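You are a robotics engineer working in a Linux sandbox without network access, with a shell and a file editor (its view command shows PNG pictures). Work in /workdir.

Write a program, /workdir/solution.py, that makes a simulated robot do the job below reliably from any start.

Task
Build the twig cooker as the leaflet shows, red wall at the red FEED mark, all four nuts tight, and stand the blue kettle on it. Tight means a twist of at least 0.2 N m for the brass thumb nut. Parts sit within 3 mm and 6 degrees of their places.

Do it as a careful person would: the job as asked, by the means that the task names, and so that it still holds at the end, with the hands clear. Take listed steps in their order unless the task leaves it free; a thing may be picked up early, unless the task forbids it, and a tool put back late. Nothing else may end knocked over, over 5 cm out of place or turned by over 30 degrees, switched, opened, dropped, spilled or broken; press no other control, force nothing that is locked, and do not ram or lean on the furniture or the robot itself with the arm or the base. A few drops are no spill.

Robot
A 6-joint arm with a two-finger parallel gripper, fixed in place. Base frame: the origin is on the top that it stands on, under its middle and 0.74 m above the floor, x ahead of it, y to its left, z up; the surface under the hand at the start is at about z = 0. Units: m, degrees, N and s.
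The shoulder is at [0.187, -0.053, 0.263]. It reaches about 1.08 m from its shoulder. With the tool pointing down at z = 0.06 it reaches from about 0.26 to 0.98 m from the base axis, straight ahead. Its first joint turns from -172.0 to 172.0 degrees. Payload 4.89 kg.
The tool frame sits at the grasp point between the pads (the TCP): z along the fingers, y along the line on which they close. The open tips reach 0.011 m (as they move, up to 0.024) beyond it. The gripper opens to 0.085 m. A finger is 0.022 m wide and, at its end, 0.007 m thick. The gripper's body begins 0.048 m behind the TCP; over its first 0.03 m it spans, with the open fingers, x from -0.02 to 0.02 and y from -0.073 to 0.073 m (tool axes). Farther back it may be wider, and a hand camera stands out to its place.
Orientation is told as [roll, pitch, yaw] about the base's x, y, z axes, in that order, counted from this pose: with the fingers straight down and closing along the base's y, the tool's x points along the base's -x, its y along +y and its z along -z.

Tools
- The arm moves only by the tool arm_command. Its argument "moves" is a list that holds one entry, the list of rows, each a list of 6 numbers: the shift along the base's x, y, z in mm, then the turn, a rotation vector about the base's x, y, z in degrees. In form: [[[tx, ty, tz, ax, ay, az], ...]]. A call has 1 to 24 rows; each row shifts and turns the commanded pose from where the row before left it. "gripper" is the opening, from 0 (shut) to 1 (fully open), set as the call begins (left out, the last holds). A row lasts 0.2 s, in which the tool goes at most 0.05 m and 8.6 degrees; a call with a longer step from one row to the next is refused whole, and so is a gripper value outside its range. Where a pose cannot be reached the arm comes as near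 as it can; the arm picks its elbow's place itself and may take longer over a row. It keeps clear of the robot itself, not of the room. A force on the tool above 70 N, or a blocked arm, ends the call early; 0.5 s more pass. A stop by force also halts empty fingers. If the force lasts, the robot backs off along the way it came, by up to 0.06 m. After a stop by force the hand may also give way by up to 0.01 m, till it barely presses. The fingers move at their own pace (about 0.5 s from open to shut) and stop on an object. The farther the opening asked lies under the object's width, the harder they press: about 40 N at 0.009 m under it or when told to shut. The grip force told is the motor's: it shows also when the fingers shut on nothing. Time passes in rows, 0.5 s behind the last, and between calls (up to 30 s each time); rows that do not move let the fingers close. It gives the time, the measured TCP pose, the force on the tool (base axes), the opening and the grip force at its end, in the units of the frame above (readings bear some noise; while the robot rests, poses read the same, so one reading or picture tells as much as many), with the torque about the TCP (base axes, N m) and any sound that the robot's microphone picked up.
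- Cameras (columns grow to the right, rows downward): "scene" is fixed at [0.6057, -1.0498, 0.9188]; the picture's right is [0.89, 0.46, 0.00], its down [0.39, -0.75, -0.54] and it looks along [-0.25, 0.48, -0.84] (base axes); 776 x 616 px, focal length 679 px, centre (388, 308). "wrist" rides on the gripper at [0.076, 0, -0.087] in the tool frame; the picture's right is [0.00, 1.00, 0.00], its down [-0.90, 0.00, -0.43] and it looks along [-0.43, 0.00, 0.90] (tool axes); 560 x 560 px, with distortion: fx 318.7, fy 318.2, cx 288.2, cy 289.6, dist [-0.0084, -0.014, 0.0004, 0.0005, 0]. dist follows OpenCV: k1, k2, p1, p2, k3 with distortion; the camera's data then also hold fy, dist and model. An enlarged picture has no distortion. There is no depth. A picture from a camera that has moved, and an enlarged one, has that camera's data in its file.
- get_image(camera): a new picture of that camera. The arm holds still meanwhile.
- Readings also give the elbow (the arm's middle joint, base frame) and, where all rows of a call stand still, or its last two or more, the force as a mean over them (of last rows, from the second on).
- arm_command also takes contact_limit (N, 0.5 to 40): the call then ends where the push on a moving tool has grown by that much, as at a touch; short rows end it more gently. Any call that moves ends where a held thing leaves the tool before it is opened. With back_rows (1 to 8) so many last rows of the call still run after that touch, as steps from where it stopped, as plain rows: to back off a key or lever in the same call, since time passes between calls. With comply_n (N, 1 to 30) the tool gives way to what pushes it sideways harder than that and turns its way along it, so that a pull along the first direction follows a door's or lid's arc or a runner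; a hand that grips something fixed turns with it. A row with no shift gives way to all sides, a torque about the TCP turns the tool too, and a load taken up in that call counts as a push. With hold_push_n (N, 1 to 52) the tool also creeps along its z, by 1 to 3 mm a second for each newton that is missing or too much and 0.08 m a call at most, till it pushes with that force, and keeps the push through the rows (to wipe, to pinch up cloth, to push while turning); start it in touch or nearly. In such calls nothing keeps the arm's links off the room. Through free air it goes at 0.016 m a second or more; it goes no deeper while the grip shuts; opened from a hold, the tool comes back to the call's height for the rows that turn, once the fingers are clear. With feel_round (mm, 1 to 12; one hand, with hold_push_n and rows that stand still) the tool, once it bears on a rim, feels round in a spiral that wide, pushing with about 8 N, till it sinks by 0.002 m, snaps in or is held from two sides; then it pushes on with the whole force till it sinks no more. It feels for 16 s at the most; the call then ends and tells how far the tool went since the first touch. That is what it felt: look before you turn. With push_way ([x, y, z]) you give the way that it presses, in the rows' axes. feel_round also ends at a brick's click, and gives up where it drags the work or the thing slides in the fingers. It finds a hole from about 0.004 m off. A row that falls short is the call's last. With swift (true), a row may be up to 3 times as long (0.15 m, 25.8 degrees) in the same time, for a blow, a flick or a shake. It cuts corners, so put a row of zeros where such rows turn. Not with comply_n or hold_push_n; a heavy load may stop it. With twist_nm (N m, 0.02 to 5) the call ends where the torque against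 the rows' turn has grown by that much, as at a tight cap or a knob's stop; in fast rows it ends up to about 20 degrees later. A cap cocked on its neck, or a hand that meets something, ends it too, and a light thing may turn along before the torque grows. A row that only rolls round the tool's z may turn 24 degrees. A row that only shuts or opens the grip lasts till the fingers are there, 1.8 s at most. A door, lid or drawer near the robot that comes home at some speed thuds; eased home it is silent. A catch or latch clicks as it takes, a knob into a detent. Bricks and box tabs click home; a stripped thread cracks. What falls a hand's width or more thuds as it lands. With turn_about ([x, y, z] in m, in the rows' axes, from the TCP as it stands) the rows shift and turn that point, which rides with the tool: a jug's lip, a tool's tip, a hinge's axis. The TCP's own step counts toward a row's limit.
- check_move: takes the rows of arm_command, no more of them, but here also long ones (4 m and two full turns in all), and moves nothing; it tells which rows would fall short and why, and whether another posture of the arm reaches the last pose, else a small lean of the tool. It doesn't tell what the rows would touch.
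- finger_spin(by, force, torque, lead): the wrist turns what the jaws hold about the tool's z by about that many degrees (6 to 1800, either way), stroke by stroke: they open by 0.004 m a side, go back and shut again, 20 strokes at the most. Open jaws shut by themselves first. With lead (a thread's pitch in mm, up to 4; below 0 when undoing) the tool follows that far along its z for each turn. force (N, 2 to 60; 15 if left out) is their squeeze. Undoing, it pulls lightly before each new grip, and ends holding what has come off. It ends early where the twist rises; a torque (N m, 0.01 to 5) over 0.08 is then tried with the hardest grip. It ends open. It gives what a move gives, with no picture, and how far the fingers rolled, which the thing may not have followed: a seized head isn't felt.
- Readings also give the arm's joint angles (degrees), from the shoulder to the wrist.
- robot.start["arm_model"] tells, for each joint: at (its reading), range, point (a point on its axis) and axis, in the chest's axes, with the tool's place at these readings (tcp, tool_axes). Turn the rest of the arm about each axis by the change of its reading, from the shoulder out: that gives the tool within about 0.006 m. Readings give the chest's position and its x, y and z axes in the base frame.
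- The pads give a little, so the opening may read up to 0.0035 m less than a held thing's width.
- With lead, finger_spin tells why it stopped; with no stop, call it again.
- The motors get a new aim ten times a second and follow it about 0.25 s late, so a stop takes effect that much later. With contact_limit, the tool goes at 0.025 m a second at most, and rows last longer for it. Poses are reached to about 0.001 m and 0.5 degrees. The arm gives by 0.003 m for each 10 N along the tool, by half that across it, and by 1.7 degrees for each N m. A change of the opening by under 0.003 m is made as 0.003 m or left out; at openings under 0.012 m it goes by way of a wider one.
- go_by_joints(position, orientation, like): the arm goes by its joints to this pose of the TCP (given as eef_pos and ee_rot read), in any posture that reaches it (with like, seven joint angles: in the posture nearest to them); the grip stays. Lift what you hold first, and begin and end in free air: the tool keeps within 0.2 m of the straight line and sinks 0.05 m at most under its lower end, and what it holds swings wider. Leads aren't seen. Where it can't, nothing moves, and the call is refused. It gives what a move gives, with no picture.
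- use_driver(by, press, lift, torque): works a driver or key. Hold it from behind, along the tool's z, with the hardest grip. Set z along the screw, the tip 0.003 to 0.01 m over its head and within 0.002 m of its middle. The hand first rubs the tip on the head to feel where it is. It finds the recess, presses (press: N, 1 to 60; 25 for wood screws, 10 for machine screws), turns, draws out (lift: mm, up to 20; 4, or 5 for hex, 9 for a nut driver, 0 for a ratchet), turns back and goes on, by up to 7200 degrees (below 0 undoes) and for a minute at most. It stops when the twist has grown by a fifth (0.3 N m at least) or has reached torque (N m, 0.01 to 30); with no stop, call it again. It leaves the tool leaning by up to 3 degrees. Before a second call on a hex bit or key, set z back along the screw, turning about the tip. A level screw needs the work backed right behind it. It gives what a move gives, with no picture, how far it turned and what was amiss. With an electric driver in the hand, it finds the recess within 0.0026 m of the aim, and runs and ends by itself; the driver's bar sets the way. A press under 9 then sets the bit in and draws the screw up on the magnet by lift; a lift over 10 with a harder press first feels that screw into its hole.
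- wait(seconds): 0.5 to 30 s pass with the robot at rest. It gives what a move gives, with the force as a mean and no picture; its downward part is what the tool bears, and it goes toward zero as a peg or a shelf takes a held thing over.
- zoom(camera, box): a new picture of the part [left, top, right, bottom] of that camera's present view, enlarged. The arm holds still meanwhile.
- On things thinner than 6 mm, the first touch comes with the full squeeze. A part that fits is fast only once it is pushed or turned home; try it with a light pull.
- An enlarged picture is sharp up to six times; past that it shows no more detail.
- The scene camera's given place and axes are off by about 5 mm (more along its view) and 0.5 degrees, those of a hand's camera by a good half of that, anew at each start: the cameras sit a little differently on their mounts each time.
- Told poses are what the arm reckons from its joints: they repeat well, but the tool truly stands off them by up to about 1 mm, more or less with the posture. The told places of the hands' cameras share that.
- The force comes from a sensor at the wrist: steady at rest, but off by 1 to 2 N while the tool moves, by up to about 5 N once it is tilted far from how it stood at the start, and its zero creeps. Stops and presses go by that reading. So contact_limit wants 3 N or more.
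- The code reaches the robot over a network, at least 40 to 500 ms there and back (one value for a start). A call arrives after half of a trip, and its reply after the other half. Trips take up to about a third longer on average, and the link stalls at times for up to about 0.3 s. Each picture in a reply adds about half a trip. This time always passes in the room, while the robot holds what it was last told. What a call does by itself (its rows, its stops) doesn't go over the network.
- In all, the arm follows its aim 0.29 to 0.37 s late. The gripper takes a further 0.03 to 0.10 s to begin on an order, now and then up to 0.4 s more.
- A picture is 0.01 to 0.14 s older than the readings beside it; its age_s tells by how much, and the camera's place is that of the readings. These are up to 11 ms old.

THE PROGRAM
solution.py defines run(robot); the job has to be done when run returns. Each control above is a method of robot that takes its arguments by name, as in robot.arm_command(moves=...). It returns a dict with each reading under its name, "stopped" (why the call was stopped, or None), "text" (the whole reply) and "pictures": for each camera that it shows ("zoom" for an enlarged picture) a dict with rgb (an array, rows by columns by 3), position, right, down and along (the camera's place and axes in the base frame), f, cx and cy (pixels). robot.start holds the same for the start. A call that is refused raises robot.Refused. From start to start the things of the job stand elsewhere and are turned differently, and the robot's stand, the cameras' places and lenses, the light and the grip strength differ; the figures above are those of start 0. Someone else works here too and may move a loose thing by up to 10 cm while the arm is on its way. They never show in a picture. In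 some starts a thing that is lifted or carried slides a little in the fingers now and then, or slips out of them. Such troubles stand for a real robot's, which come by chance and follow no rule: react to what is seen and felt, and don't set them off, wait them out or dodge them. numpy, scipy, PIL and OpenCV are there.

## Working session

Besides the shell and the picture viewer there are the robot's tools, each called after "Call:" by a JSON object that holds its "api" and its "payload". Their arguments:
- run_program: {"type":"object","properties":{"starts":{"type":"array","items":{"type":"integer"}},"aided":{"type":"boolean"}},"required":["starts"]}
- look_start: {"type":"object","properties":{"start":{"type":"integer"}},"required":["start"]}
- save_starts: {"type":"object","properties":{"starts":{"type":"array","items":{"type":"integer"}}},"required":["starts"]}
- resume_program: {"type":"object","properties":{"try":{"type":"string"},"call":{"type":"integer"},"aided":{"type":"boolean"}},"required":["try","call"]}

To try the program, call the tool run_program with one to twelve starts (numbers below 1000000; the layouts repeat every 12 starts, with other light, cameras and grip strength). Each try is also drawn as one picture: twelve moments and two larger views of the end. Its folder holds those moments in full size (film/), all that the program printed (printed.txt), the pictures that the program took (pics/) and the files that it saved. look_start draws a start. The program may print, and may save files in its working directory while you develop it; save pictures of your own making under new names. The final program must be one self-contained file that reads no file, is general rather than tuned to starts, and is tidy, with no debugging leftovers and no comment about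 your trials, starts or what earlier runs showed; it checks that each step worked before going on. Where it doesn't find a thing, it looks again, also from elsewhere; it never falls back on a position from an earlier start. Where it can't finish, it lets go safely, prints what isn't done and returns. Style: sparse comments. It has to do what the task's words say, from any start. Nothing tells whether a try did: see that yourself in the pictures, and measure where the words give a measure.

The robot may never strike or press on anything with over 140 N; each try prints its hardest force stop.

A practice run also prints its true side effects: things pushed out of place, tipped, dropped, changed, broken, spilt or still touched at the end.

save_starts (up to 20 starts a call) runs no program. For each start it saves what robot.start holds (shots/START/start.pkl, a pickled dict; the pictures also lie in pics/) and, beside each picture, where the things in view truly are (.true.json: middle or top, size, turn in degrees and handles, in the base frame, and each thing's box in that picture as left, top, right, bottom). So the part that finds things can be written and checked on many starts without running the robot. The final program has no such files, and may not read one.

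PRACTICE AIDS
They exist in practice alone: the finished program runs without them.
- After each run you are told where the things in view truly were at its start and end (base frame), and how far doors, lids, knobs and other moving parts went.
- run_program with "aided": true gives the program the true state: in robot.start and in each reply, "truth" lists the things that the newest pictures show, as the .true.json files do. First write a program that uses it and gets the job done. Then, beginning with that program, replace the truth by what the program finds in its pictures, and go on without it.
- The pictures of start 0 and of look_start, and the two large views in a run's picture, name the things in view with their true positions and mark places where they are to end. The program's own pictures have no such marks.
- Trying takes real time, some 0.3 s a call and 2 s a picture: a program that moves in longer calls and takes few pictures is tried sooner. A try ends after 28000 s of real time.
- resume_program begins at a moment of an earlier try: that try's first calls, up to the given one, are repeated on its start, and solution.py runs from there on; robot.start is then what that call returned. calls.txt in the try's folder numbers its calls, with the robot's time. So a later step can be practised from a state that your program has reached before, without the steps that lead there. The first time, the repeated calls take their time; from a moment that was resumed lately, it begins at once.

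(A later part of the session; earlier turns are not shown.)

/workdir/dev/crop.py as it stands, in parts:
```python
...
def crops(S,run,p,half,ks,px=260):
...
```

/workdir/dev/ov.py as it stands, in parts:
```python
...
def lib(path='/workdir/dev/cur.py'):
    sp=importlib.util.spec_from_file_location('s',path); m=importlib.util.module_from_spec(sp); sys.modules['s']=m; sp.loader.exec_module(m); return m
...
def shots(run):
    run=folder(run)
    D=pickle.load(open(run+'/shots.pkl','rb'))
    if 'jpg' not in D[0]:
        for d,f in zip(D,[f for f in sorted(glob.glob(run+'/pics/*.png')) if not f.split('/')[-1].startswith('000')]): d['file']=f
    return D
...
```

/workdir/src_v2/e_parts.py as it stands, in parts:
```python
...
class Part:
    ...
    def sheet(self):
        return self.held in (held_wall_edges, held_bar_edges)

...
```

```bash
cd /workdir && cat src/d_arm.py src/e_parts.py
```

```text
MAST = -106.5  # past this angle of the first joint the forearm may meet the mast on the robot's stand


def posture(T):
    """First joint, distance from shoulder to wrist, and last joint for a tool pose."""
    wrist = T[:3, 3] - 0.242 * T[:3, 2] - (0.06, 0, 0.263)
    first = np.arctan2(wrist[1], wrist[0]) - np.arcsin(min(1, 0.134 / norm(wrist[:2])))
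    side = np.array([-np.sin(first), np.cos(first), 0])
    out = np.cross(T[:3, 2], side)
    out /= norm(out)
    last = np.arctan2(T[:3, 1] @ out, -T[:3, 0] @ out)
    return np.degrees(first), norm(wrist - 0.1 * out - 0.134 * side), np.degrees(last)


def in_reach(T):
    first, stretch, last = posture(T)
    wrist = T[:3, 3] - 0.242 * T[:3, 2]
    return first > MAST and 0.17 < stretch < 0.808 and abs(last) < 160 and norm(wrist[:2] - (0.06, 0)) > 0.255


def raised(T, height):
    """T lifted to that height, or as near as the arm stretches."""
    lifted = (moved(T, UP * lift) for lift in np.arange(height - T[2, 3], 0, -0.005))
    return next((A for A in lifted if posture(A)[1] < 0.81), T)


def to_polar(T):
    """Distance, bearing and height of the tool, its yaw counted the way that the last joint turns, and its lean."""
    axis = np.cross(-UP, T[:3, 2])
    lean = axis / (norm(axis) + 1e-12) * np.arccos(np.clip(-T[2, 2], -1, 1))
    yaw = yaw_of(inv(nudge(np.r_[0, 0, 0, lean])) @ T)
    first, _, last = posture(T)
    yaw += 360 * round((first - last - yaw) / 360)
    return np.r_[norm(T[:2, 3]), np.arctan2(T[1, 3], T[0, 3]), T[2, 3], yaw, apply(pose(yaw=-yaw), lean)]


def from_polar(c):
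    return pose(c[0] * np.cos(c[1]), c[0] * np.sin(c[1]), c[2], c[3]) @ nudge(np.r_[0, 0, 0, c[4:]]) @ DOWN


class Arm:
    def __init__(self, robot):
        self.robot, self.mount = robot, np.eye(4)
        self.note(robot.start)

    def note(self, reply):
        roll, pitch, yaw = reply['ee_rot']
        self.at = pose(*reply['eef_pos'], yaw, pitch, roll) @ DOWN
        self.force, self.width = np.array(reply['wrist_force']), reply['grip_width']
        self.reply = reply
        return reply.get('stopped')

    def send(self, rows, **options):
        for i in range(0, len(rows), 24):
            stopped = self.note(self.robot.arm_command(moves=[np.array(rows[i:i + 24], float).tolist()], **options))
            log('send', len(rows[i:i + 24]), options, self.at[:3, 3], 'F', self.force, 'M', self.reply['torque'], 'w', self.width, 'stop', stopped)  # DEV
            if stopped:
                return stopped
        return None

    def rows_to(self, T, pace):
        a, b = to_polar(self.at), to_polar(T)
        d = b - a
        way, turn = norm([d[0], d[1] * max(a[0], b[0]), d[2]]), abs(d[3]) + np.degrees(norm(d[4:]))
        n = int(max(way / pace, turn / 7.5)) + 1
        steps = np.r_[0.5, np.ones(n), 0.5] if n > 2 else np.ones(n)
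        path = [self.at] + [from_polar(a + d * t) for t in np.cumsum(steps) / steps.sum()]
        return [np.r_[(B - A)[:3, 3] * 1000, turn_between(A, B)] for A, B in zip(path, path[1:])]

    def go(self, T, pace=0.035, **options):
        for _ in range(4):
            stopped = self.send(self.rows_to(T, pace), **options)
            if stopped:
                break
            if norm(self.at[:3, 3] - T[:3, 3]) < 0.005 and norm(turn_between(self.at, T)) < 2:
                return
        raise Trouble(f'the arm did not get to {T[:3, 3].round(3)}: {stopped}')

    def rise(self, height):
        """Goes up, and swings away from the mast."""
        while True:
            self.move(UP * max(0, height - self.at[2, 3]), 0.035)
            if posture(self.at)[0] > MAST + 3:
                return
            self.go(pose(0.06, yaw=3) @ pose(-0.06) @ self.at)

    def travel(self, T, height, **options):
        """Up to height, across and down."""
        start, end = raised(self.at, height), raised(T, height)
        if start[2, 3] > self.at[2, 3] + 0.003:
            self.go(start)
        self.go(end, **options)
        if end[2, 3] > T[2, 3] + 0.001:
            self.go(T)

    def shift(self, way, step, **options):
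        n = int(np.ceil(norm(way) / step - 1e-6)) or 1
        return self.send([np.r_[np.array(way) * 1000 / n, 0, 0, 0]] * n, **options)

    def move(self, way, step):
        stopped = self.shift(way, step)
        if stopped:
            raise Trouble(stopped)

    def roll(self, angle, first=(0, 0, 0), sink=0.0, pace=23.5, **options):
        """Shifts by first while the fingers move, then turns about the tool's axis."""
        n = int(abs(angle) / pace) + 1
        rows = [np.r_[np.array(first) * 1000, 0, 0, 0]] * bool(np.any(first)) + [np.zeros(6)]
        return self.send(rows + [np.r_[0, 0, -sink * 1000 / n, self.at[:3, 2] * angle / n]] * n, **options)

    def line_up(self, T, point, within):
        """Brings a point that rides with the tool to its place, from above, so that the joints' play is taken up."""
        for tries in range(8):
            off, turn = apply(T, point) - apply(self.at, point), turn_between(self.at, T)
            if tries and norm(off[:2]) < within and norm(turn) < 0.35 and abs(off[2]) < 0.002:
                break
            turn *= norm(turn) > 0.2
            off -= np.cross(np.radians(turn), self.at[:3, :3] @ point)
            gain = 1 if tries < 2 else 0.7
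            first = np.r_[off * gain * 1000 + UP * 6, turn * gain]
            n = int(max(norm(first[:3]) / 30, norm(first[3:]) / 6)) + 1
            stopped = self.send([first / n] * n + [(0, 0, -2, 0, 0, 0)] * 3)
            if stopped:
                raise Trouble(stopped)
        log('lined up', tries, off * 1000, turn)  # DEV

    def grip(self, width):
        self.send([np.zeros(6)] * 2, gripper=float(np.clip(width / 0.085, 0, 1)))

    def look(self, points=None):
        """A picture from the hand, enlarged round the points."""
        box = [0, 0, 560, 560]
        if points is not None:
            q = apply(inv(self.at @ CAMERA), points)
            uv = np.clip(q[:, :2] / np.maximum(q[:, 2:], 0.01) * 319 + 289, 0, 560)
            half = np.clip(np.ptp(uv, axis=0).max() / 2 + 14, 60, 280)
            middle = np.clip((uv.min(0) + uv.max(0)) / 2, half, 560 - half)
            box = [int(v) for v in np.r_[middle - half, middle + half]]
        if box[2] - box[0] > 500:
            picture = self.robot.get_image(camera='wrist')['pictures']['wrist']
        else:
            picture = self.robot.zoom(camera='wrist', box=box)['pictures']['zoom']
        keep(picture, self)  # DEV
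        return View(picture, self.mount).past(self.at, hand_boxes(self.width)[:-2])

    def sight(self, point, distance, last=None, tip=0):
        """The handiest tool pose from which the camera sees the point from that far, the last joint near last."""
        last = posture(self.at)[2] if last is None else last
        bearing, options = np.degrees(np.arctan2(point[1], point[0] - 0.06)), []
        for lean in (0, 15, -15, 30, -30, 45):
            for turn in range(-150, 151, 15):
                T = pose(*point, bearing, -lean) @ pose(yaw=-15 - turn, pitch=-tip) @ DOWN
                T = T @ pose(pitch=-14) @ pose(z=-distance) @ pose(pitch=14) @ pose(*-CAMERA[:3, 3])
                if in_reach(T):
                    options.append((abs(lean) / 15 + abs(posture(T)[2] - last) / 50, T))
        if not options:
            raise Trouble(f'the camera cannot be brought over {point.round(2)}')
        return min(options, key=lambda option: option[0])[1]


@dataclass(eq=False)
class Part:
    name: str
    count: int
    edges: object       # outline where it waits
    held: object        # outline in the fingers and in its place
    rest: float         # height of its underside where it waits
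    period: float       # turn that leaves it looking the same
    boxes: np.ndarray
    width: float        # between the pads
    grasps: list
    unseen: float = 0   # how far it may slide in the fingers without the camera telling

    def between(self, width):
        return abs(width - self.width) < 0.0015 + self.width / 8

    def points(self, T):
        return apply(T, filled(self.boxes))


def grasps(spots, z, depth, leans=(0, 10, -10, 20, -20), rolls=(0,)):
    """Tool poses in a part's frame with the point (x, y, z) that deep between the pads; spots hold x, y and yaw."""
    return [pose(x, y, z, yaw, 0, roll) @ pose(pitch=-lean) @ DOWN @ pose(z=depth - 0.024)
            for x, y, yaw in spots for lean in leans for roll in rolls]


def across(step, x=0.0):
    return [(x, 0, yaw) for yaw in range(0, 360, step)]


def along_rim(radius, bearings):
    return [(radius * np.cos(np.radians(a)), radius * np.sin(np.radians(a)), a + side) for a in bearings for side in (90, -90)]


POST = Part('post', 4, post_edges, held_post_edges, 0.012, 90, block(0.01, 0.01, 0, 0.1), 0.02,
            grasps(across(90), 0.085, 0.016, (0, 8, -8, 16, -16, 22, 28, 34, 40)))
PAN = Part('ash pan', 1, pan_edges, pan_rim_edges, 0, 10, block(0.055, 0.055, 0, 0.024), 0.003,
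           grasps(along_rim(0.056, range(0, 360, 15)), 0.016, 0.009, (0, 12, -12)))
GRATE = Part('grate', 1, grate_edges, grate_edges, 0, 180, np.r_[block(0.055, 0.055, 0, 0.009), block(0.014, 0.014, 0.009, 0.027)],
             0.028, grasps(across(15), 0.02, 0.007))
WALL = Part('vented wall', 3, wall_edges, held_wall_edges, 0.01, 180, block(0.058, 0.001, 0, 0.099), 0.002,
            grasps(across(180), 0.085, 0.014, (0, 10, -10, 20, -20, 30, -30)), 0.025)
FEED_WALL = Part('feed wall', 1, feed_wall_edges, held_wall_edges, 0.01, 180, WALL.boxes, 0.002, WALL.grasps, 0.025)
PLATE = Part('top plate', 1, plate_edges, near_plate_edges, 0, 90, np.r_[block(0.078, 0.078, 0, 0.003), block(0.044, 0.044, 0.003, 0.019)],
             0.0055, grasps(along_rim(0.0438, range(45, 360, 90)), 0.012, 0.007, (0, 10, -10)))
NUT = Part('nut', 4, nut_edges, nut_edges, 0, 10, block(0.012, 0.012, 0, 0.0175), 0.025,
           grasps(across(15), 0.012, 0.007, (0,)) + grasps(across(30), 0.012, 0.005, (14, -14)) + grasps(across(30), 0.012, 0.002, (28, -28)))
LOW_BAR = Part('bar with its notch up', 1, bar_edges, held_bar_edges, 0.01, 180, block(0.06, 0.0015, 0, 0.024), 0.003,
               grasps(across(180), 0.018, 0.006, (0, 10, -10)), 0.013)
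TOP_BAR = Part('bar with its notch down', 1, bar_edges, held_bar_edges, 0.01, 180, LOW_BAR.boxes, 0.003,
               grasps([(-0.021, 0, 180), (0.021, 0, 0)], 0.018, 0.006, (0, 10, -10)), 0.013)
KETTLE = Part('kettle', 1, kettle_edges, kettle_edges, 0, 360,
              np.r_[block(0.05, 0.05, 0, 0.06), block(0.045, 0.007, 0.06, 0.119), block(0.012, 0.007, 0.03, 0.062, 0.062)],
              0.014, grasps(across(180), 0.112, 0.016, (0, 10, -10, 20, -20, 30, -30), (0, 12, -12, 24, -24)))
BARS = (TOP_BAR, LOW_BAR)
KINDS = [(POST,), (PAN,), (GRATE,), (FEED_WALL,), (WALL,), (PLATE,), (NUT,), BARS, (KETTLE,)]
PARTS = [part for kind in KINDS for part in kind]

HEARTH_BOXES = np.vstack([block(0.088, 0.099, 0, FLOOR, y=-0.011)] + [block(0.003, 0.003, FLOOR, ROD_TOP, x, y) for x, y in RODS])
STAND = block(0.05, 0.215, 0.068, 0.102, 0.102)  # the front of the robot's own stand

# The leaflet's steps: the part, its place in the hearth's frame (x, y, z, yaw), and how far over that it starts to go in.
STEPS = ([(POST, (x, y, FLOOR, 0), ROD_TOP - FLOOR) for x, y in RODS]
         + [(PAN, (0, 0, FLOOR, 0), 0), (GRATE, (0, 0, FLOOR + 0.018, 0), 0.007)]
         + [(WALL, (x, y, FLOOR, yaw), 0.1) for x, y, yaw in ((0, ROD, 0), (-ROD, 0, 90), (ROD, 0, 90))]
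         + [(FEED_WALL, (0, -ROD, FLOOR, 0), 0.1), (PLATE, (0, 0, POST_TOP, 0), ROD_TOP - POST_TOP)]
         + [(NUT, (x, y, PLATE_TOP, 0), ROD_TOP - PLATE_TOP) for x, y in RODS]
         + [(LOW_BAR, (0, 0, 0.1225, 0), 0.008), (TOP_BAR, (0, 0, 0.1225, 90), 0.024), (KETTLE, (0, 0, 0.1465, 0), 0)])
```

```bash
cd /workdir && cat src/e_z_job.py src/z_run.py
```

```text
# How far a pose may be off: x, y, z in metres, then the turns about them in degrees.
ON_TABLE = (0.005, 0.005, 0.0005, 0.01, 0.01, 3)
IN_PLACE = (0.0015, 0.0015, 0.002, 0.3, 0.3, 1.5)
IN_HAND = (0.0015, 0.0006, 0.002, 1, 1.5, 0.3)
SHEET_IN_HAND = (0.0001, 0.0006, 0.005, 0.4, 0.01, 0.3)
SEEN = 0.5  # share of an outline that has to be met
THREAD, PITCH, SWING = 0.006, 0.001, 165  # a nut's way on its thread, its pitch, and half a stroke of the wrist


class Job:
    def __init__(self, robot):
        self.robot, self.arm = robot, Arm(robot)
        self.hearth = self.rack = None
        self.loose, self.built = [], []   # parts with their poses: in the base frame, and in the hearth's
        self.part = self.hold = None      # what the fingers hold, and its pose in the tool frame
        self.origin = self.place = None   # where that was taken, and where in the hearth's frame it goes
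        self.tried = []                   # the grasps of this step so far

    def count(self, part):
        return sum(p is part for p, _ in self.built)

    def forget(self, part):
        self.loose = [(p, T) for p, T in self.loose if p is not part]

    # Finding things

    def past_cooker(self, view, parts=PARTS):
        for part, place in self.built:
            if part in parts:
                view = view.past(self.hearth @ place, part.boxes)
        return view.past(self.arm.at @ self.hold, self.part.boxes) if self.part else view

    def landmarks(self):
        """The outline by which the cooker is known at this stage, and the parts that may hide it."""
        if self.count(TOP_BAR):
            return screwed_edges, BARS
        return (closed_edges, (NUT, LOW_BAR)) if self.count(PLATE) else (hearth_edges, PARTS)

    def spot_hearth(self):
        """Finds the hearth from afar, with a hint from the scene camera where its last place is no help."""
        arm, H = self.arm, self.hearth
        model, period = (self.landmarks()[0], 90) if self.count(PLATE) else (base_edges, 360)
        for tries, last in enumerate((0, 70, -70, 0, 110, -110)):
            if self.hearth is None or tries > 2:
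                scene = View(self.robot.get_image(camera='scene')['pictures']['scene'])
                H = search([scene], base_edges, np.eye(4), (1, 1), 360, 1)[0][0]
            arm.travel(arm.sight(H[:3, 3] + UP * 0.04, 0.48 if self.part else 0.42, last), 0.38)
            view = self.past_cooker(arm.look(), ())
            T, share = fit([view], model, search([view], model, H, (0.15, 0.15), period, 1)[0][0], ON_TABLE, 0.006)
            tag(model.__name__, T, share, 'spot hearth')  # DEV
            if share > SEEN:
                self.hearth = T
                return
        raise Trouble('the hearth is not to be found')

    def measure_hearth(self):
        """Measures the bare hearth from several sides, and with it how the hand's camera sits."""
        arm, side = self.arm, np.sign(posture(self.arm.at)[2]) or 1
        self.spot_hearth()
        views, H = [], self.hearth
        for last, distance, tip in ((0, 0.42, 0), (100, 0.3, 0), (100, 0.27, 20), (0, 0.25, 0), (-100, 0.27, 20), (-100, 0.33, -15)):
            arm.travel(arm.sight(H[:3, 3] + UP * 0.04, distance, last * side, tip), 0)
            views.append(arm.look(apply(H, filled(HEARTH_BOXES * 1.2, 1))))
        H, share, mount = fit(views, hearth_edges, H, (0.01, 0.01, 0.001, 0.05, 0.05, 3), 0.008, np.eye(4))
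        tag('hearth', H, share, show(mount))  # DEV
        if share < 0.75:
            raise Trouble('the views of the hearth do not agree')
        self.hearth, arm.mount = H, mount

    def refit_hearth(self):
        """Whether the hearth is still about where it was; follows it if it has crept."""
        model, hiding = self.landmarks()
        view = self.past_cooker(self.arm.look(), hiding)
        if len(view.outline(model, self.hearth)) < 12:
            return True
        H, share = fit([view], model, self.hearth, (0.0015, 0.0015, 0.0002, 0.01, 0.01, 0.5), 0.003)
        tag(model.__name__, H, share, 'hearth ' + show(inv(self.hearth) @ H))  # DEV
        if share > SEEN:
            self.hearth = H
        return share > SEEN

    def spot(self, views, part, area, half, period, count):
        """The best places of a part in these pictures."""
        area, found, kept = pose(*area[:2, 3], part.rest, yaw_of(area)), [], []
        for T, score in search(views, part.edges, area, half, period, count + 4 + self.count(part)):
            T, share = fit(views, part.edges, T, ON_TABLE, 0.006)
            found.append((share + score / 2, share, T))
        for _, share, T in sorted(found, key=lambda f: -f[0]):
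            log('spot', part.name, show(T), round(share, 2), round(_, 2))  # DEV
            others = kept + [other for _, other in self.loose]
            if share > 0.65 and apart(T, self.hearth) > 0.095 and all(apart(T, other) > 0.02 for other in others):
                kept.append(T)
        return kept[:count]

    def survey(self, y, distance):
        """Finds all the parts that are still to be fitted."""
        arm, views, self.loose = self.arm, [], []
        for x in (0.38, 0.15, -0.15, -0.38):
            try:
                T = arm.sight(apply(self.hearth, (x, y, 0)), distance)
            except Trouble:
                continue
            arm.travel(T, 0.3)
            views.append(self.past_cooker(arm.look()))
        for kind in KINDS:
            wanted, found = [p for p in kind for _ in range(p.count - self.count(p))], []
            if wanted and self.rack is not None and kind in ((WALL,), BARS):
                found = self.spot(views, kind[0], self.rack, (0.008, 0.3), 8, len(wanted))
            if len(found) < len(wanted):
                found = max(found, self.spot(views, kind[0], self.hearth, (0.65, 0.5), kind[0].period, len(wanted)), key=len)
            if found and kind[0] is FEED_WALL:
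                self.rack = found[0]
            self.loose += zip(wanted, found)

    def nearest(self, part):
        for y, distance in ((-0.07, 0.47), (-0.2, 0.4), (0.1, 0.44)):
            if not any(p is part for p, _ in self.loose):
                self.survey(y, distance)
        waiting = [i for i, (p, _) in enumerate(self.loose) if p is part]
        if not waiting:
            raise Trouble(f'the {part.name} is not to be found')
        return min(waiting, key=lambda i: norm(self.loose[i][1][:2, 3]))

    def recheck(self, i, spread):
        """Looks whether a loose part is still there."""
        part, P = self.loose[i]
        view = self.arm.look(part.points(P))
        P, share = fit([view], part.edges if part.unseen or P[2, 3] < part.rest + 0.004 else part.held, P, spread, 1.3 * spread[0])
        tag(part.edges.__name__, P, share)  # DEV
        if share < SEEN:
            self.forget(part)
            raise Trouble(f'the {part.name} is not where it was')
        self.loose[i] = part, P
        return P, view

    def refit_hold(self):
        """Measures how the part sits in the fingers, where it may have slid down; gives how far it has moved."""
        part, old, tool = self.part, self.hold, self.arm.at
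        view = self.arm.look(np.vstack([part.points(moved(tool @ old, -UP * sink)) for sink in (0, 0.025)]))

        def in_tool(eye):
            return turned(part.held(apply(inv(old), eye)), old)

        def best(starts):
            fits = [fit([view], in_tool, T, SHEET_IN_HAND if part.unseen else IN_HAND) for T in starts]
            return max(fits, key=lambda f: f[1] - 3 * norm((f[0] - tool)[:3, 3]) - 0.01 * norm(turn_between(tool, f[0])))

        slid = [moved(tool, -UP * sink) for sink in np.arange(0, 0.026, 0.012 if part.unseen else 0.004)]
        T, share = best([T @ pose(y=y) for T in slid for y in (0, 0.001, -0.001)])
        if share < 0.7 and not part.unseen:
            log('first', share, show(inv(tool) @ T))  # DEV
            T, share = best([T @ pose(x, pitch=pitch) for T in [T] + slid[:5] for x in (0, 0.004, -0.004) for pitch in (0, 4, -4, 8, -8)])
        hold = inv(tool) @ T @ old
        if part.unseen:
            hold[[0, 2], 3] = old[[0, 2], 3]
        tag(part.held.__name__, tool @ hold, share, 'in hand ' + show(inv(tool) @ T))  # DEV
        if share < SEEN:
            raise Trouble(f'the {part.name} is not in the fingers as it should be')
        self.hold = hold
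        return norm((hold - old)[:3, 3])

    # Taking and carrying

    def plan(self, part, P, places):
        """The grasp, and the one of the equal places, that the arm reaches with most room and least lean."""
        cooker = np.vstack([apply(self.hearth, filled(HEARTH_BOXES))] + [p.points(self.hearth @ T) for p, T in self.built])
        around = np.vstack([cooker, filled(STAND)] + [p.points(T) for p, T in self.loose if T is not P])
        options, opening = [], part.width + 0.016
        for G in part.grasps:
            take = P @ G
            if not (in_reach(take) and in_reach(moved(take, UP * 0.14))):
                continue
            cost = (1 + G[2, 2]) * 60 + max(0, 0.012 - clearance(take, opening, around)) * 2000 + abs(posture(take)[2]) / 200
            cost += 10 * sum(apart(T, take) < 0.005 and norm(turn_between(T, take)) < 12 for T in self.tried)
            for place in places:
                put = self.hearth @ place @ G
                if in_reach(put) and in_reach(moved(put, UP * 0.14)):
                    behind = max(0, -put[:3, 2] @ self.hearth[:3, 1] - 0.3)  # the leaflet stands there
                    tight = max(0, 0.008 - clearance(put, opening, cooker)) * 2000
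                    options.append((cost + tight + behind * 30 + abs(posture(put)[2]) / 200, G, place))
        if not options:
            self.forget(part)
            raise Trouble(f'the {part.name} is out of reach')
        cost, G, place = min(options, key=lambda option: option[0])
        log('plan', part.name, round(cost, 2), show(G), show(place), np.round(posture(P @ G), 2), np.round(posture(self.hearth @ place @ G), 2), round(clearance(P @ G, opening, around), 4), round(clearance(self.hearth @ place @ G, opening, cooker), 4))  # DEV
        return G, place

    def safe_height(self, T):
        """The height of the tool, turned like T, at which hand and load pass over everything."""
        points, top = filled(hand_boxes(self.arm.width), 1), 0.175 if self.count(LOW_BAR) else 0.16
        if self.part:
            points = np.vstack([points, self.part.points(self.hold @ pose(z=-self.part.unseen))])
        return top - min((points @ A[2, :3]).min() for A in (T, self.arm.at))

    def take(self, part, places):
        arm, i = self.arm, self.nearest(part)
        P = self.loose[i][1]
        G, self.place = self.plan(part, P, places)
        height = max(self.safe_height(P @ G), (P @ G)[2, 3] + 0.04)
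        arm.travel(moved(P @ G, UP * (height - (P @ G)[2, 3])), height, gripper=(part.width + 0.016) / 0.085)
        P, view = self.recheck(i, ON_TABLE)
        if part is LOW_BAR and not notch_up(view, P):
            self.loose = [(BARS[p is TOP_BAR] if p in BARS else p, T) for p, T in self.loose]
            raise Trouble('this is the other bar')
        arm.go(moved(P @ G, UP * 0.03), 0.005, contact_limit=6)
        P, _ = self.recheck(i, ON_TABLE)
        self.tried.append(P @ G)
        arm.go(P @ G, 0.005, contact_limit=6)
        P, _ = self.recheck(i, (0.002, 0.002, 0.0005, 0.01, 0.01, 1))
        arm.grip(0)
        if not part.between(arm.width):
            raise Trouble(f'the fingers missed the {part.name}')
        log('hold vs nominal', show(inv(arm.at) @ P @ G), 'grip', arm.reply['gripper_force'], arm.width)  # DEV
        del self.loose[i], self.tried[-1]
        self.part, self.origin, self.hold = part, P, inv(G)
        self.hold[[0, 2], 3] = (inv(arm.at) @ P)[[0, 2], 3]
        self.lift()

    def lift(self):
        """Lifts the part, first drawing it out if it stands under the robot's stand."""
        points = self.part.points(self.origin)
        out = STAND[0, 1, 0] + 0.012 - points[abs(points[:, 1]) < STAND[0, 1, 1] + 0.01, 0].min(initial=1)
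        if out > 0:
            self.arm.move(UP * 0.004, 0.002)
            self.arm.move((out, 0, 0), 0.005)
            self.origin = moved(self.origin, (out, 0, 0))
        self.arm.move(UP * 0.04, 0.005)
        self.refit_hold()

    def let_go(self, part):
        arm = self.arm
        arm.grip(part.width + 0.016)
        self.part = None
        arm.go(moved(arm.at, UP * max(0.06, self.safe_height(arm.at) - arm.at[2, 3])))

    # Placing

    def tool_for(self, above):
        return moved(self.hearth @ self.place @ inv(self.hold), UP * above)

    def above(self):
        return (self.arm.at @ self.hold - self.hearth @ self.place)[2, 3]

    def aim(self, entry):
        arm, over = self.arm, entry + 0.005 + self.part.unseen
        for tries in range(2):
            if tries:
                self.spot_hearth()
            T = self.tool_for(over + 0.025)
            arm.travel(T, self.safe_height(T))
            self.refit_hold()
            if self.refit_hearth():
                break
        if self.part is NUT:
            view = self.past_cooker(arm.look(apply(self.hearth @ self.place, filled(block(0.02, 0.02, 0, 0.05), 1))), [NUT])
            H, share = fit([view], rod_edges, self.hearth, (0.001, 0.001, 0.0002, 0.01, 0.01, 0.01), 0.002)
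            tag('rod_edges', H, share, 'hearth ' + show(inv(self.hearth) @ H))  # DEV
            self.hearth = H if share > SEEN else self.hearth
        for _ in range(2):
            arm.line_up(self.tool_for(over), self.hold[:3, 3], 0.0003)
            if self.refit_hold() < 0.0012:
                break

    def lower(self, entry):
        """Lowers the part till it bears, feeling for the way in where it meets a rim. Tells whether it is surely home."""
        arm, part = self.arm, self.part
        seat = THREAD if part is NUT else 0
        stopped = arm.shift(-UP * (self.above() - max(entry - 0.008, seat)), 0.0008, contact_limit=4)
        for tries in range(3):
            if not stopped and self.above() > seat + 0.008 + part.unseen:
                stopped = arm.shift(-UP * (self.above() - seat - 0.004 - part.unseen), 0.004, contact_limit=8)
            stopped = stopped or arm.shift(-UP * (self.above() - seat + 0.008), 0.001, contact_limit=6)
            log('bottom', show(inv(self.hearth) @ arm.at @ self.hold))  # DEV
            if not part.between(arm.width):
                raise Trouble(f'the {part.name} has left the fingers')
            if self.above() > seat + 0.0025 and not part.unseen:
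                self.refit_hold()
            if self.above() < seat + 0.0025 + (0.002 if part in BARS else part.unseen) or tries == 2:
                break
            arm.send([np.zeros(6)] * 3, hold_push_n=6, feel_round=2 if part.unseen else 3, push_way=[0, 0, -1])
            stopped = None
        if self.above() > seat + 0.0025 + part.unseen:
            raise Trouble(f'the {part.name} does not go in')
        return self.above() < seat + 0.0025

    def inspect(self, part, sure):
        """Where the part sits and whether that is its place. In doubt, it turns the camera to other sides."""
        arm, place, views = self.arm, self.hearth @ self.place, []
        model, middle = part.edges if part.unseen else part.held, (0, 0, part.boxes[0, 1, 2])
        seat, way = THREAD if part is NUT else 0, -np.sign(posture(arm.at)[2] + 1e-6)
        for tries in range(3):
            if tries:
                arm.roll(70 * way, pace=8)
            views.append(self.past_cooker(arm.look(part.points(place))))
            starts = [moved(place, UP * (seat + up)) for up in ((0, 0.005, -0.005, 0.01) if tries else (0,))]
            T, share = max((fit(views, model, T, IN_PLACE) for T in starts), key=lambda f: f[1] - 10 * abs((f[0] - starts[0])[2, 3]))
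            off = apply(T, middle) - apply(starts[0], middle)
            tag(model.__name__, T, share, 'placed ' + show(inv(place) @ T))  # DEV
            good = share > SEEN and norm(off[:2]) < 0.0025 and off[2] < 0.0035
            if good and (sure or tries):
                break
            log('NOTE second look')  # DEV
        return T if share > SEEN else None, good

    def screw(self, N):
        """Runs the nut down in strokes of the wrist, then tightens it."""
        arm, seat, opening = self.arm, self.hearth @ self.place, (NUT.width + 0.011) / 0.085
        T = pose(*N[:3, 3], yaw_of(arm.at)) @ NUT.grasps[0]
        arm.go(moved(T, UP * 0.03), gripper=opening)
        arm.go(T, 0.005, contact_limit=6)
        for _ in range(12):
            arm.roll(-SWING - posture(arm.at)[2], gripper=opening)
            N, share = fit([arm.look(NUT.points(N))], nut_edges, N, (0.002, 0.002, 0.003, 0.01, 0.01, 0.01))
            tag('nut_edges', N, share, 'placed ' + show(inv(self.hearth) @ N) + ' tool ' + show(inv(arm.at) @ N))  # DEV
            if share < SEEN or apart(N, seat) > 0.004:
                raise Trouble('the nut is not on its rod')
            off = (N @ NUT.grasps[0] - arm.at)[:3, 3]
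            stopped = arm.roll(2 * SWING, first=off * 0.7, sink=PITCH * SWING / 180, gripper=0, twist_nm=0.22)
            if stopped and N[2, 3] < seat[2, 3] + 0.002:
                break
        if N[2, 3] > seat[2, 3] + 0.002:
            raise Trouble('the nut does not run down')
        for twist, pace in ((0.3, 4), (0.3, 10), (0.25, 10), (0.22, 10)):
            arm.roll(-60 - posture(arm.at)[2], gripper=opening)
            if 'torque grew' in (arm.roll(60, pace=pace, gripper=0, twist_nm=twist) or ''):
                self.let_go(NUT)
                return
        raise Trouble('the nut does not come tight')

    def accept(self, part, sure):
        """Checks the part in its place, and screws it down if it is a nut."""
        T, good = self.inspect(part, sure)
        self.loose = [(p, A) for p, A in self.loose if A is not self.origin]
        if not good:
            self.forget(part)
            self.loose += [(part, T)] * (T is not None)
            self.place = None
            raise Trouble(f'the {part.name} is not in its place')
        if part is NUT:
            self.screw(T)
        self.built.append((part, self.place))

    def install(self, part, place, entry):
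        if self.part is None and self.place is not None and apart(self.arm.at, self.hearth @ self.place) < 0.08:
            return self.accept(part, False)
        if self.part is None:
            self.take(part, [pose(*place) @ pose(yaw=turn) for turn in np.arange(0, 360, max(part.period, 30))])
        self.aim(entry)
        sure = self.lower(entry)
        self.let_go(part)
        self.accept(part, sure)

    # When a step does not work

    def back_off(self):
        arm = self.arm
        if self.part and not self.part.between(arm.width):
            self.loose.append((self.part, self.origin))
            self.part = None
        if not self.part and arm.reply['gripper_force'] > 5:
            arm.grip(arm.width + 0.016)
        arm.shift(UP * max(0.02, self.safe_height(arm.at) - arm.at[2, 3]), 0.01)

    def persist(self, action, *arguments):
        self.place, self.tried = None, []
        for left in range(8, -1, -1):
            try:
                return action(*arguments)
            except (Trouble, self.robot.Refused) as trouble:
                log('TROUBLE', trouble)  # DEV
                print(f'{trouble}; trying again' if left else trouble)
                self.back_off()
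                self.arm.look()  # DEV
                log('truth', [(t['name'], t['centre'], t['yaw'], t['tilt']) for t in TRUTH if t['tilt'] or arguments and arguments[0].name.split()[-1] in t['name']])  # DEV
                if len(self.tried) == 2 and not self.part:
                    self.loose = []
        raise Trouble('giving up')

    def withdraw(self):
        """Sets down what is still held where it was taken, and takes the hand clear."""
        arm = self.arm
        if self.part:
            T = moved(self.origin @ inv(self.hold), UP * 0.04)
            arm.travel(T, self.safe_height(T))
            arm.shift(-UP * 0.05, 0.001, contact_limit=5)
            self.let_go(self.part)
        arm.shift(UP * max(0, 0.38 - arm.at[2, 3]), 0.03)


def run(robot):
    job = Job(robot)
    try:
        job.arm.rise(0.38)
        job.persist(job.measure_hearth)
        for step in STEPS:
            job.persist(job.install, *step)
        print('The cooker is built and the kettle stands on it.')
    except (Trouble, robot.Refused) as trouble:
        print(f'{trouble}. Not done:', ', '.join(part.name for part, _, _ in STEPS[len(job.built):]))
    try:
        job.withdraw()
    except (Trouble, robot.Refused) as trouble:
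        print(f'Could not withdraw: {trouble}')
```

```bash
cd /workdir && cat src/dev.py dev/main.py dev/h_drop.py dev/h_break.py dev/ov.py dev/crop.py dev/sm.py dev/sh.py dev/lg.py; ls runs | tail -30; nproc; free -g
```

```text
import pickle, os, base64
np.set_printoptions(precision=4, suppress=True, linewidth=200, legacy='1.25')
SHOTS = []
CALLS = [0, 0.0]
LOG = []


def log(*a):
    LOG.append(f'[{CALLS[0]} {CALLS[1]:.0f}s] ' + ' '.join(str(x) for x in a))


def show(T):
    return f'({T[0,3]*1000:.2f} {T[1,3]*1000:.2f} {T[2,3]*1000:.2f} | ' + ' '.join(f'{v:.2f}' for v in Rotation.from_matrix(T[:3, :3]).as_euler('xyz', degrees=True)) + ')'


def keep(picture, arm):
    d = {k: v for k, v in picture.items() if k != 'rgb'}
    SHOTS.append(dict(picture=d, mount=arm.mount, tool=arm.at, width=arm.width, call=CALLS[0], fits=[], jpg=cv2.imencode('.jpg', picture['rgb'], [cv2.IMWRITE_JPEG_QUALITY, 96, cv2.IMWRITE_JPEG_SAMPLING_FACTOR, 0x111111])[1]))


TRUTH = []
HALF = dict(post=0.05, pan=0.012, grate=0.0135, wall=0.0495, plate=0.0093, nut=0.009, bar=0.012, kettle=0.06)


def tag(name, T, share=None, note=''):
    for key, half in HALF.items():
        things = [t for t in TRUTH if key in t['name'] and key in name]
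        if things:
            c = apply(T, (0.0105 * (key == 'kettle'), 0, half))
            t = min(things, key=lambda t: norm(t['centre'] - c))
            note += f" TRUE {((t['centre'] - c) * 1000).round(1)} tilt {t['tilt']}"
    log('fit', name, show(T), share if share is None else round(share, 2), 'shot', len(SHOTS) - 1, note)
    if SHOTS:
        SHOTS[-1]['fits'].append((name, T, share))


class Counted:
    def __init__(self, robot):
        self._r = robot
        self.start, self.Refused = robot.start, robot.Refused

    def __getattr__(self, name):
        def call(**k):
            CALLS[0] += 1
            r = getattr(self._r, name)(**k)
            CALLS[1] = r.get('time_s', CALLS[1])
            if r.get('truth') is not None and r.get('pictures'):
                t = r['truth']
                if not TRUTH: log('truth format', str(t)[:300])
                if isinstance(t, dict): t = t.get('things') or [x for v in t.values() for x in (v['things'] if isinstance(v, dict) else v)]
                TRUTH[:] = [x for x in t if 'centre' in x and 'tilt' in x]
            extra = [l for l in r['text'].split('\n') if l.split(':')[0] not in KNOWN]
            if extra and name not in ('zoom', 'get_image', 'check_move'):
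                log('   >>', name, ' | '.join(extra)[:600])
            return r
        return call


KNOWN = {'time_s', 'eef_pos', 'ee_rot', 'wrist_force', 'torque', 'grip_width', 'gripper_force', 'joint angles', 'elbow', 'chest position', 'chest axes', "joints allow a turn about the tool's z of"}
STATES = {}


def checkpoint(job, k):
    log('CHECKPOINT', k)
    STATES[k] = pickle.dumps(dict(call=CALLS[0], mount=job.arm.mount, hearth=job.hearth, rack=job.rack, loose=[(p.name, T) for p, T in job.loose], built=[(p.name, T) for p, T in job.built]))


def dump():
    pickle.dump(SHOTS, open('shots.pkl', 'wb'))
    pickle.dump(STATES, open('states.pkl', 'wb'))
    open('log.txt', 'w').write('\n'.join(LOG) + '\n')


def run(robot):
    import traceback
    robot = Counted(robot)
    try:
        job = Job(robot)
        first = 0
        if RESUME:
            first, s = RESUME[0], pickle.loads(base64.b64decode(RESUME[1]))
            by = {p.name: p for p in PARTS}
            CALLS[0], job.arm.mount, job.hearth = s['call'], s['mount'], s['hearth']
            job.rack = s.get('rack')
            job.loose, job.built = ([(by[n], T) for n, T in s[k]] for k in ('loose', 'built'))
        else:
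            job.arm.rise(0.38)
            job.persist(job.measure_hearth)
        HACK(job)
        for k in range(first, LAST):
            checkpoint(job, k)
            job.persist(job.install, *STEPS[k])
        checkpoint(job, LAST)
        AFTER(job)
    except Exception:
        log(traceback.format_exc())
        print(traceback.format_exc()[-120:])
    try:
        job.withdraw()
        job.arm.look()
        log('END', show(job.hearth), [(t['name'], t['centre'], t['yaw'], t['tilt']) for t in TRUTH])
    except Exception:
        log(traceback.format_exc())
    dump()


def HACK(job):
    pass


def AFTER(job):
    pass


def HACK(job):
    arm = job.arm
    rng = np.random.default_rng(int(abs(job.robot.start['eef_pos'][0]) * 1e4))
    order = [0, 1, 2, 3, 6, 7, 8, 9, 15, 16, 4, 5, 10, 17, 11, 12]
    job.nearest(POST)
    waiting = list(job.loose)
    for k in order:
        part, place, entry = STEPS[k]
        places = [pose(*place) @ pose(yaw=turn) for turn in np.arange(0, 360, max(part.period, 30))]
        try:
            job.loose, job.tried = list(waiting), []
            if not any(p is part for p, _ in waiting):
                continue
            i = job.nearest(part)
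            del waiting[i]
            if part in BARS:
                job.loose[i] = TOP_BAR, job.loose[i][1]
                job.loose = [job.loose[i]] + [x for x in job.loose if x[0] not in BARS]
                part = TOP_BAR
            job.take(part, places)
            T = job.tool_for(entry + 0.03 + part.unseen)
            top, mode = job.safe_height(T), rng.random()
            opening = (part.width + 0.004) / 0.085
            if mode < 0.6:
                h = rng.uniform(0, top - arm.at[2, 3] - 0.03)
                arm.shift(UP * h, 0.03)
                arm.shift(UP * (top - arm.at[2, 3]), 0.02, gripper=opening)
                how = f'rise {h + 0.04:.3f}'
            else:
                arm.go(raised(arm.at, top))
                rows = arm.rows_to(raised(T, top), 0.035)
                n = int(rng.integers(0, 3))
                if n:
                    arm.send(rows[:n])
                arm.send(rows[n:n + 5], gripper=opening)
                how = f'carry {n}'
            job.part = None
            arm.grip(0.05)
            o = job.origin
            arm.travel(arm.sight(o[:3, 3], 0.4), 0.3)
            arm.look()
            key = part.name.split()[-1] if part not in BARS else 'bar'
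            log('DROP', part.name, how, 'from', o[:3, 3].round(3), 'shot', len(SHOTS) - 1, [(t['centre'], t['yaw'], t['tilt']) for t in TRUTH if key in t['name']])
        except (Trouble, job.robot.Refused) as trouble:
            log('DROP failed', part.name, trouble)
            job.back_off()
            if job.part:
                job.withdraw()
    log('FINAL SURVEY', len(SHOTS))
    job.survey(-0.07, 0.47)
    job.survey(-0.2, 0.4)
def AFTER(job):
    arm = job.arm
    opening = 0.036 / 0.085
    done = 0
    for n, (x, y) in enumerate(RODS[::-1]):
        N = job.hearth @ pose(x, y, PLATE_TOP)

        def yaw():
            arm.look(NUT.points(N))
            log([t['name'] for t in TRUTH])
            return [int(t['yaw']) for t in TRUTH if 'nut' in t['name'] and norm(t['centre'][:2] - N[:2, 3]) < 0.02]

        def stroke(angle, pace, twist=None):
            arm.roll(-np.sign(angle) * 30 - posture(arm.at)[2], gripper=opening)
            a = posture(arm.at)[2]
            stop = arm.roll(angle, pace=pace, gripper=0, **({'twist_nm': twist} if twist else {}))
            b = posture(arm.at)[2]
            m = arm.reply['torque'][2]
            arm.grip(0.036)
            return (twist, bool(stop), round(b - a, 1), m, *yaw())
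        T = pose(*N[:3, 3], yaw_of(arm.at)) @ NUT.grasps[0]
        arm.travel(moved(T, UP * 0.04), 0.2, gripper=opening)
        arm.roll(-posture(arm.at)[2])
        T = pose(*N[:3, 3], yaw_of(arm.at)) @ NUT.grasps[0]
        arm.go(T, 0.005, contact_limit=6)
        y0 = yaw()
        if y0 and done < 2:
            done += 1
            print('as left', y0)
            print('undo ladder', [stroke(-15, 1.05, t) for t in (0.1, 0.14, 0.18, 0.22, 0.26, 0.3)])
            print('undone', stroke(-30, 4))
            print('ladder', [stroke(60, 3, 0.08)] + [stroke(22, 1.05, t) for t in (0.12, 0.16, 0.2, 0.24, 0.28, 0.32, 0.36, 0.4)])
            print('undone', stroke(-90, 6))
            print('mine', stroke(160, 23.5, 0.22), stroke(60, 4, 0.3))
        job.let_go(NUT)
import sys,glob,pickle,importlib.util,numpy as np,cv2
def lib(path='/workdir/dev/cur.py'):
    sp=importlib.util.spec_from_file_location('s',path); m=importlib.util.module_from_spec(sp); sys.modules['s']=m; sp.loader.exec_module(m); return m
def folder(run):
    return (glob.glob(f'/workdir/runs/{run}') or glob.glob(f'/workdir/runs/{run}*'))[0]
def shots(run):
    run=folder(run)
    D=pickle.load(open(run+'/shots.pkl','rb'))
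    if 'jpg' not in D[0]:
        for d,f in zip(D,[f for f in sorted(glob.glob(run+'/pics/*.png')) if not f.split('/')[-1].startswith('000')]): d['file']=f
    return D
def view(S,d,mount=None):
    rgb=cv2.imdecode(d['jpg'],1) if 'jpg' in d else cv2.imread(d['file'])[...,::-1].copy()
    return S.View(dict(d['picture'],rgb=rgb),d['mount'] if mount is None else mount).past(d['tool'],S.hand_boxes(d['width'])[:-2])
def draw(S,v,fits,gain=1.3,sc=1,text=''):
    im=cv2.resize(np.clip(v.rgb*gain,0,255).astype(np.uint8),None,fx=sc,fy=sc,interpolation=cv2.INTER_CUBIC)
    for model,T in fits:
        E=v.outline(model,T)
        if not len(E): continue
        E=S.turned(E,T)
        for a,b in zip(v.project(E[:,:3]-E[:,3:6]*.2),v.project(E[:,:3]+E[:,3:6]*.2)):
            cv2.line(im,tuple(map(int,(a+.5)*sc*16-8)),tuple(map(int,(b+.5)*sc*16-8)),(0,255,0),1,cv2.LINE_AA,4)
    cv2.putText(im,text,(4,16),0,.5,(255,255,0),1,cv2.LINE_AA)
    return im[...,::-1]
def sheet(ims,out='/workdir/v/a.png',cols=3):
    h=max(i.shape[0] for i in ims); w=max(i.shape[1] for i in ims)
    ims=[np.pad(i,((0,h-i.shape[0]),(0,w-i.shape[1]),(0,0))) for i in ims]
    cols=min(cols,len(ims))
    while len(ims)%cols: ims.append(ims[0]*0)
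    cv2.imwrite(out,np.vstack([np.hstack(ims[i:i+cols]) for i in range(0,len(ims),cols)]))
if __name__=='__main__':
    S=lib(); ims=[]; args=[a for a in sys.argv[1:] if a!='-n']; n=sum(a.isdigit() and not a.startswith('0') or a=='0' for a in args[1:])
    for k in args:
        if '_' in k or (len(k)==3 and k[0]=='0'): D=shots(k); continue
        d=D[int(k)]; v=view(S,d)
        f=[(getattr(S,m if m.endswith('_edges') else m+'_edges'),T) for m,T,_ in d['fits'] if hasattr(S,m+'_edges') or hasattr(S,m)]
        ims.append(draw(S,v,[] if '-n' in sys.argv else f,text=k+' '+' '.join(f'{m} {s if s is None else round(s,2)}' for m,_,s in d['fits']),sc=1 if n<=6 else .75))
    sheet(ims,cols=3 if len(ims)<=6 else 4)
"""crop.py RUN x y z half shot...: crops round a point"""
import sys; sys.path.insert(0,'/workdir/dev')
from ov import *
def crops(S,run,p,half,ks,px=260):
    D=shots(run); ims=[]
    for k in ks:
        v=view(S,D[k]); p=np.array(p); uv=v.project(p[None])[0]
        if not v.sees(p[None])[0]: continue
        r=half*v.f/np.linalg.norm(p-v.camera[:3,3]); s=px/2/r
        im=cv2.warpAffine(np.clip(v.rgb*1.4,0,255).astype(np.uint8),np.array([[s,0,px/2-s*uv[0]],[0,s,px/2-s*uv[1]]]),(px,px),flags=cv2.INTER_CUBIC)
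        cv2.putText(im,f'{run[-3:]} {k}',(4,16),0,.5,(255,255,0),1,cv2.LINE_AA); ims.append(im[...,::-1])
    return ims
if __name__=='__main__':
    S=lib(); a=sys.argv
    sheet(crops(S,a[1],list(map(float,a[2:5])),float(a[5]),list(map(int,a[6:]))),cols=5)
"""sm.py RUNPREFIX: one line a try"""
import sys,glob,re
for run in sorted(glob.glob(f'/workdir/runs/{sys.argv[1]}_start*'),key=lambda r:int(r.split('start')[-1])):
    k=-1; ev=[]; t=0
    for l in open(run+'/log.txt'):
        m=re.search(r'CHECKPOINT (\d+)',l)
        if m: k=int(m.group(1))
        m=re.match(r'\[\d+ (\d+)s',l)
        if m: t=m.group(1)
        if '] send' in l and 'feel_round' in l: ev.append(f'{k}:feel')
        if 'TROUBLE' in l and 'other bar' not in l: ev.append(f'{k}:'+l.split('TROUBLE ')[1].strip().replace('the ','')[:44])
        if 'NOTE' in l: ev.append(f'{k}:'+l.split('NOTE ')[1].strip()[:30])
        if 'Traceback' in l: ev.append('CRASH')
    out=[]
    for e in ev:
        if out and out[-1][0]==e: out[-1][1]+=1
        else: out.append([e,1])
    print(run.split('start')[-1],f'k={k} t={t}','; '.join(e+(f' x{n}' if n>1 else '') for e,n in out))
"""sh.py RUNPREFIX...: lowest shares by kind of look"""
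import sys,glob,re,collections,numpy as np
D=collections.defaultdict(list)
for pre in sys.argv[1:]:
  for run in glob.glob(f'/workdir/runs/{pre}_start*'):
    n=0
    for l in open(run+'/log.txt'):
        if '] plan' in l: n=0
        m=re.search(r'\] fit (\w+) \([^)]*\) ([\d.]+) shot (\d+) (in hand|placed|hearth)?',l)
        if m:
            kind=m.group(4)
            if not kind: n+=1; kind=f'look{min(n,3)}'
            D[m.group(1).replace('_edges',''),kind].append((float(m.group(2)),run.split('start')[-1]+'/'+m.group(3)))
by=collections.defaultdict(list)
for (m,k),v in sorted(D.items()):
    v.sort(); by[m].append(f'{k}: med {np.median([a for a,_ in v]):.2f} '+' '.join(f'{a:.2f}' +(f'@{b}' if a<0.65 else '') for a,b in v[:3]))
for m,v in by.items(): print(m,'|',' | '.join(v))
"""lg.py RUN step[-step] [-s]: compact log of steps"""
import sys,re,glob
run=(glob.glob(f'/workdir/runs/{sys.argv[1]}') or glob.glob(f'/workdir/runs/{sys.argv[1]}*'))[0]
a,*b=sys.argv[2].split(':'); a=int(a); b=int(b[0]) if b else a
k=-1
for l in open(run+'/log.txt'):
    m=re.search(r'CHECKPOINT (\d+)',l)
    if m: k=int(m.group(1))
    if not a<=k<=b: continue
    if 'mean force' in l and len(l)<75: continue
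    if ('] send' in l and '-s' not in sys.argv and 'stop None' in l) or '>> arm_command stopped' in l or ('] spot' in l and '-p' not in sys.argv): continue
    l=re.sub(r'(\d+\.\d\d\d\d)\d+',r'\1',l.rstrip())
    if '] fit' in l and ('in hand' in l or 'placed' in l or 'hearth' in l): l=re.sub(r'\([^)]*\) ','',l,count=1)
    if '] send' in l and '-s' not in sys.argv: l=re.sub(r' w [\d.]+ stop.*',' STOP',l) if 'force on the tool changed' in l else l
    print(l[:int(sys.argv[-1]) if sys.argv[-1].isdigit() and len(sys.argv)>3 else 200])
015_start31
015_start36
015_start37
015_start39
015_start40
015_start44
015_start45
015_start46
016_start32
017_start32
018_start36
019_start36
020_start100
020_start101
020_start102
020_start103
020_start104
020_start105
020_start106
020_start107
020_start108
020_start109
020_start110
020_start111
021_start120
021_start121
021_start122
021_start123
021_start125
021_start127
2
               total        used        free      shared  buff/cache   available
Mem:               3           0           3           0           0           3
Swap:              0           0           0
```

```bash
cd /workdir && cat > dev/c1.py <<'E'
import sys; sys.path.insert(0,'/workdir/dev')
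from crop import *
S=lib()
ims=crops(S,'020_start101',(0.675,-0.028,0.012),0.04,range(155,168))[:5]+crops(S,'020_start108',(0.459,-0.543,0.012),0.04,range(150,200) if 0 else range(len(shots('020_start108'))-16,len(shots('020_start108'))))[:5]+crops(S,'020_start102',(0.437,-0.653,0.012),0.04,range(165,175))[:5]
sheet(ims,cols=5)
E
python dev/c1.py; grep -h "truth \[" runs/020_start10[128]/log.txt | cut -c1-330 | awk 'NR%4==1' | head -12; ls runs/020_start101; cat runs/020_start101/printed.txt | tail -5
```

```text
[340 608s] truth [('top plate', [0.54, 0.156, 0.123], 40.0, 1), ('pot bar', [0.474, -0.089, 0.022], 44.0, 180), ('brass thumb nut', [0.636, 0.032, 0.009], 24.0, 0)]
[576 1077s] truth [('pot bar', [0.474, -0.089, 0.022], 44.0, 180), ('brass thumb nut', [0.546, 0.248, 0.124], -78.0, 0)]
[696 1311s] truth [('pot bar', [0.474, -0.089, 0.022], 44.0, 180), ('brass thumb nut', [0.546, 0.248, 0.124], -78.0, 0)]
[190 336s] truth [('feed wall', [0.398, -0.741, 0.06], 97.0, 1), ('vented wall', [0.349, -0.747, 0.06], 97.0, 1), ('vented wall', [0.299, -0.753, 0.06], 97.0, 1), ('vented wall', [0.249, -0.76, 0.06], 97.0, 1), ('fire grate', [0.422, -0.191, 0.014], 79.0, 0), ('pot bar', [0.449, -0.735, 0.022], 97.0, 180)]
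[600 1163s] truth [('pot bar', [0.448, -0.735, 0.022], 97.0, 180), ('brass thumb nut', [0.384, -0.578, 0.124], -10.0, 180)]
[636 1209s] truth [('pot bar', [0.448, -0.735, 0.022], 97.0, 180), ('brass thumb nut', [0.384, -0.578, 0.124], -10.0, 180)]
[538 1008s] truth [('pot bar', [0.443, -0.731, 0.022], 86.0, 180), ('brass thumb nut', [0.337, -0.456, 0.124], 42.0, 0)]
[662 1247s] truth [('pot bar', [0.443, -0.731, 0.022], 86.0, 180), ('brass thumb nut', [0.337, -0.456, 0.124], 42.0, 0)]
[786 1488s] truth [('pot bar', [0.443, -0.731, 0.022], 86.0, 180), ('brass thumb nut', [0.337, -0.456, 0.124], 42.0, 0)]
calls.txt
film
film.png
log.txt
pics
printed.txt
shots.pkl
solution.py
states.pkl
^^^^^^^^^^^^^^
  File "solution.py", line 1106, in persist
    raise Trouble('giving up')
<run_path>.Trouble: giving up
```

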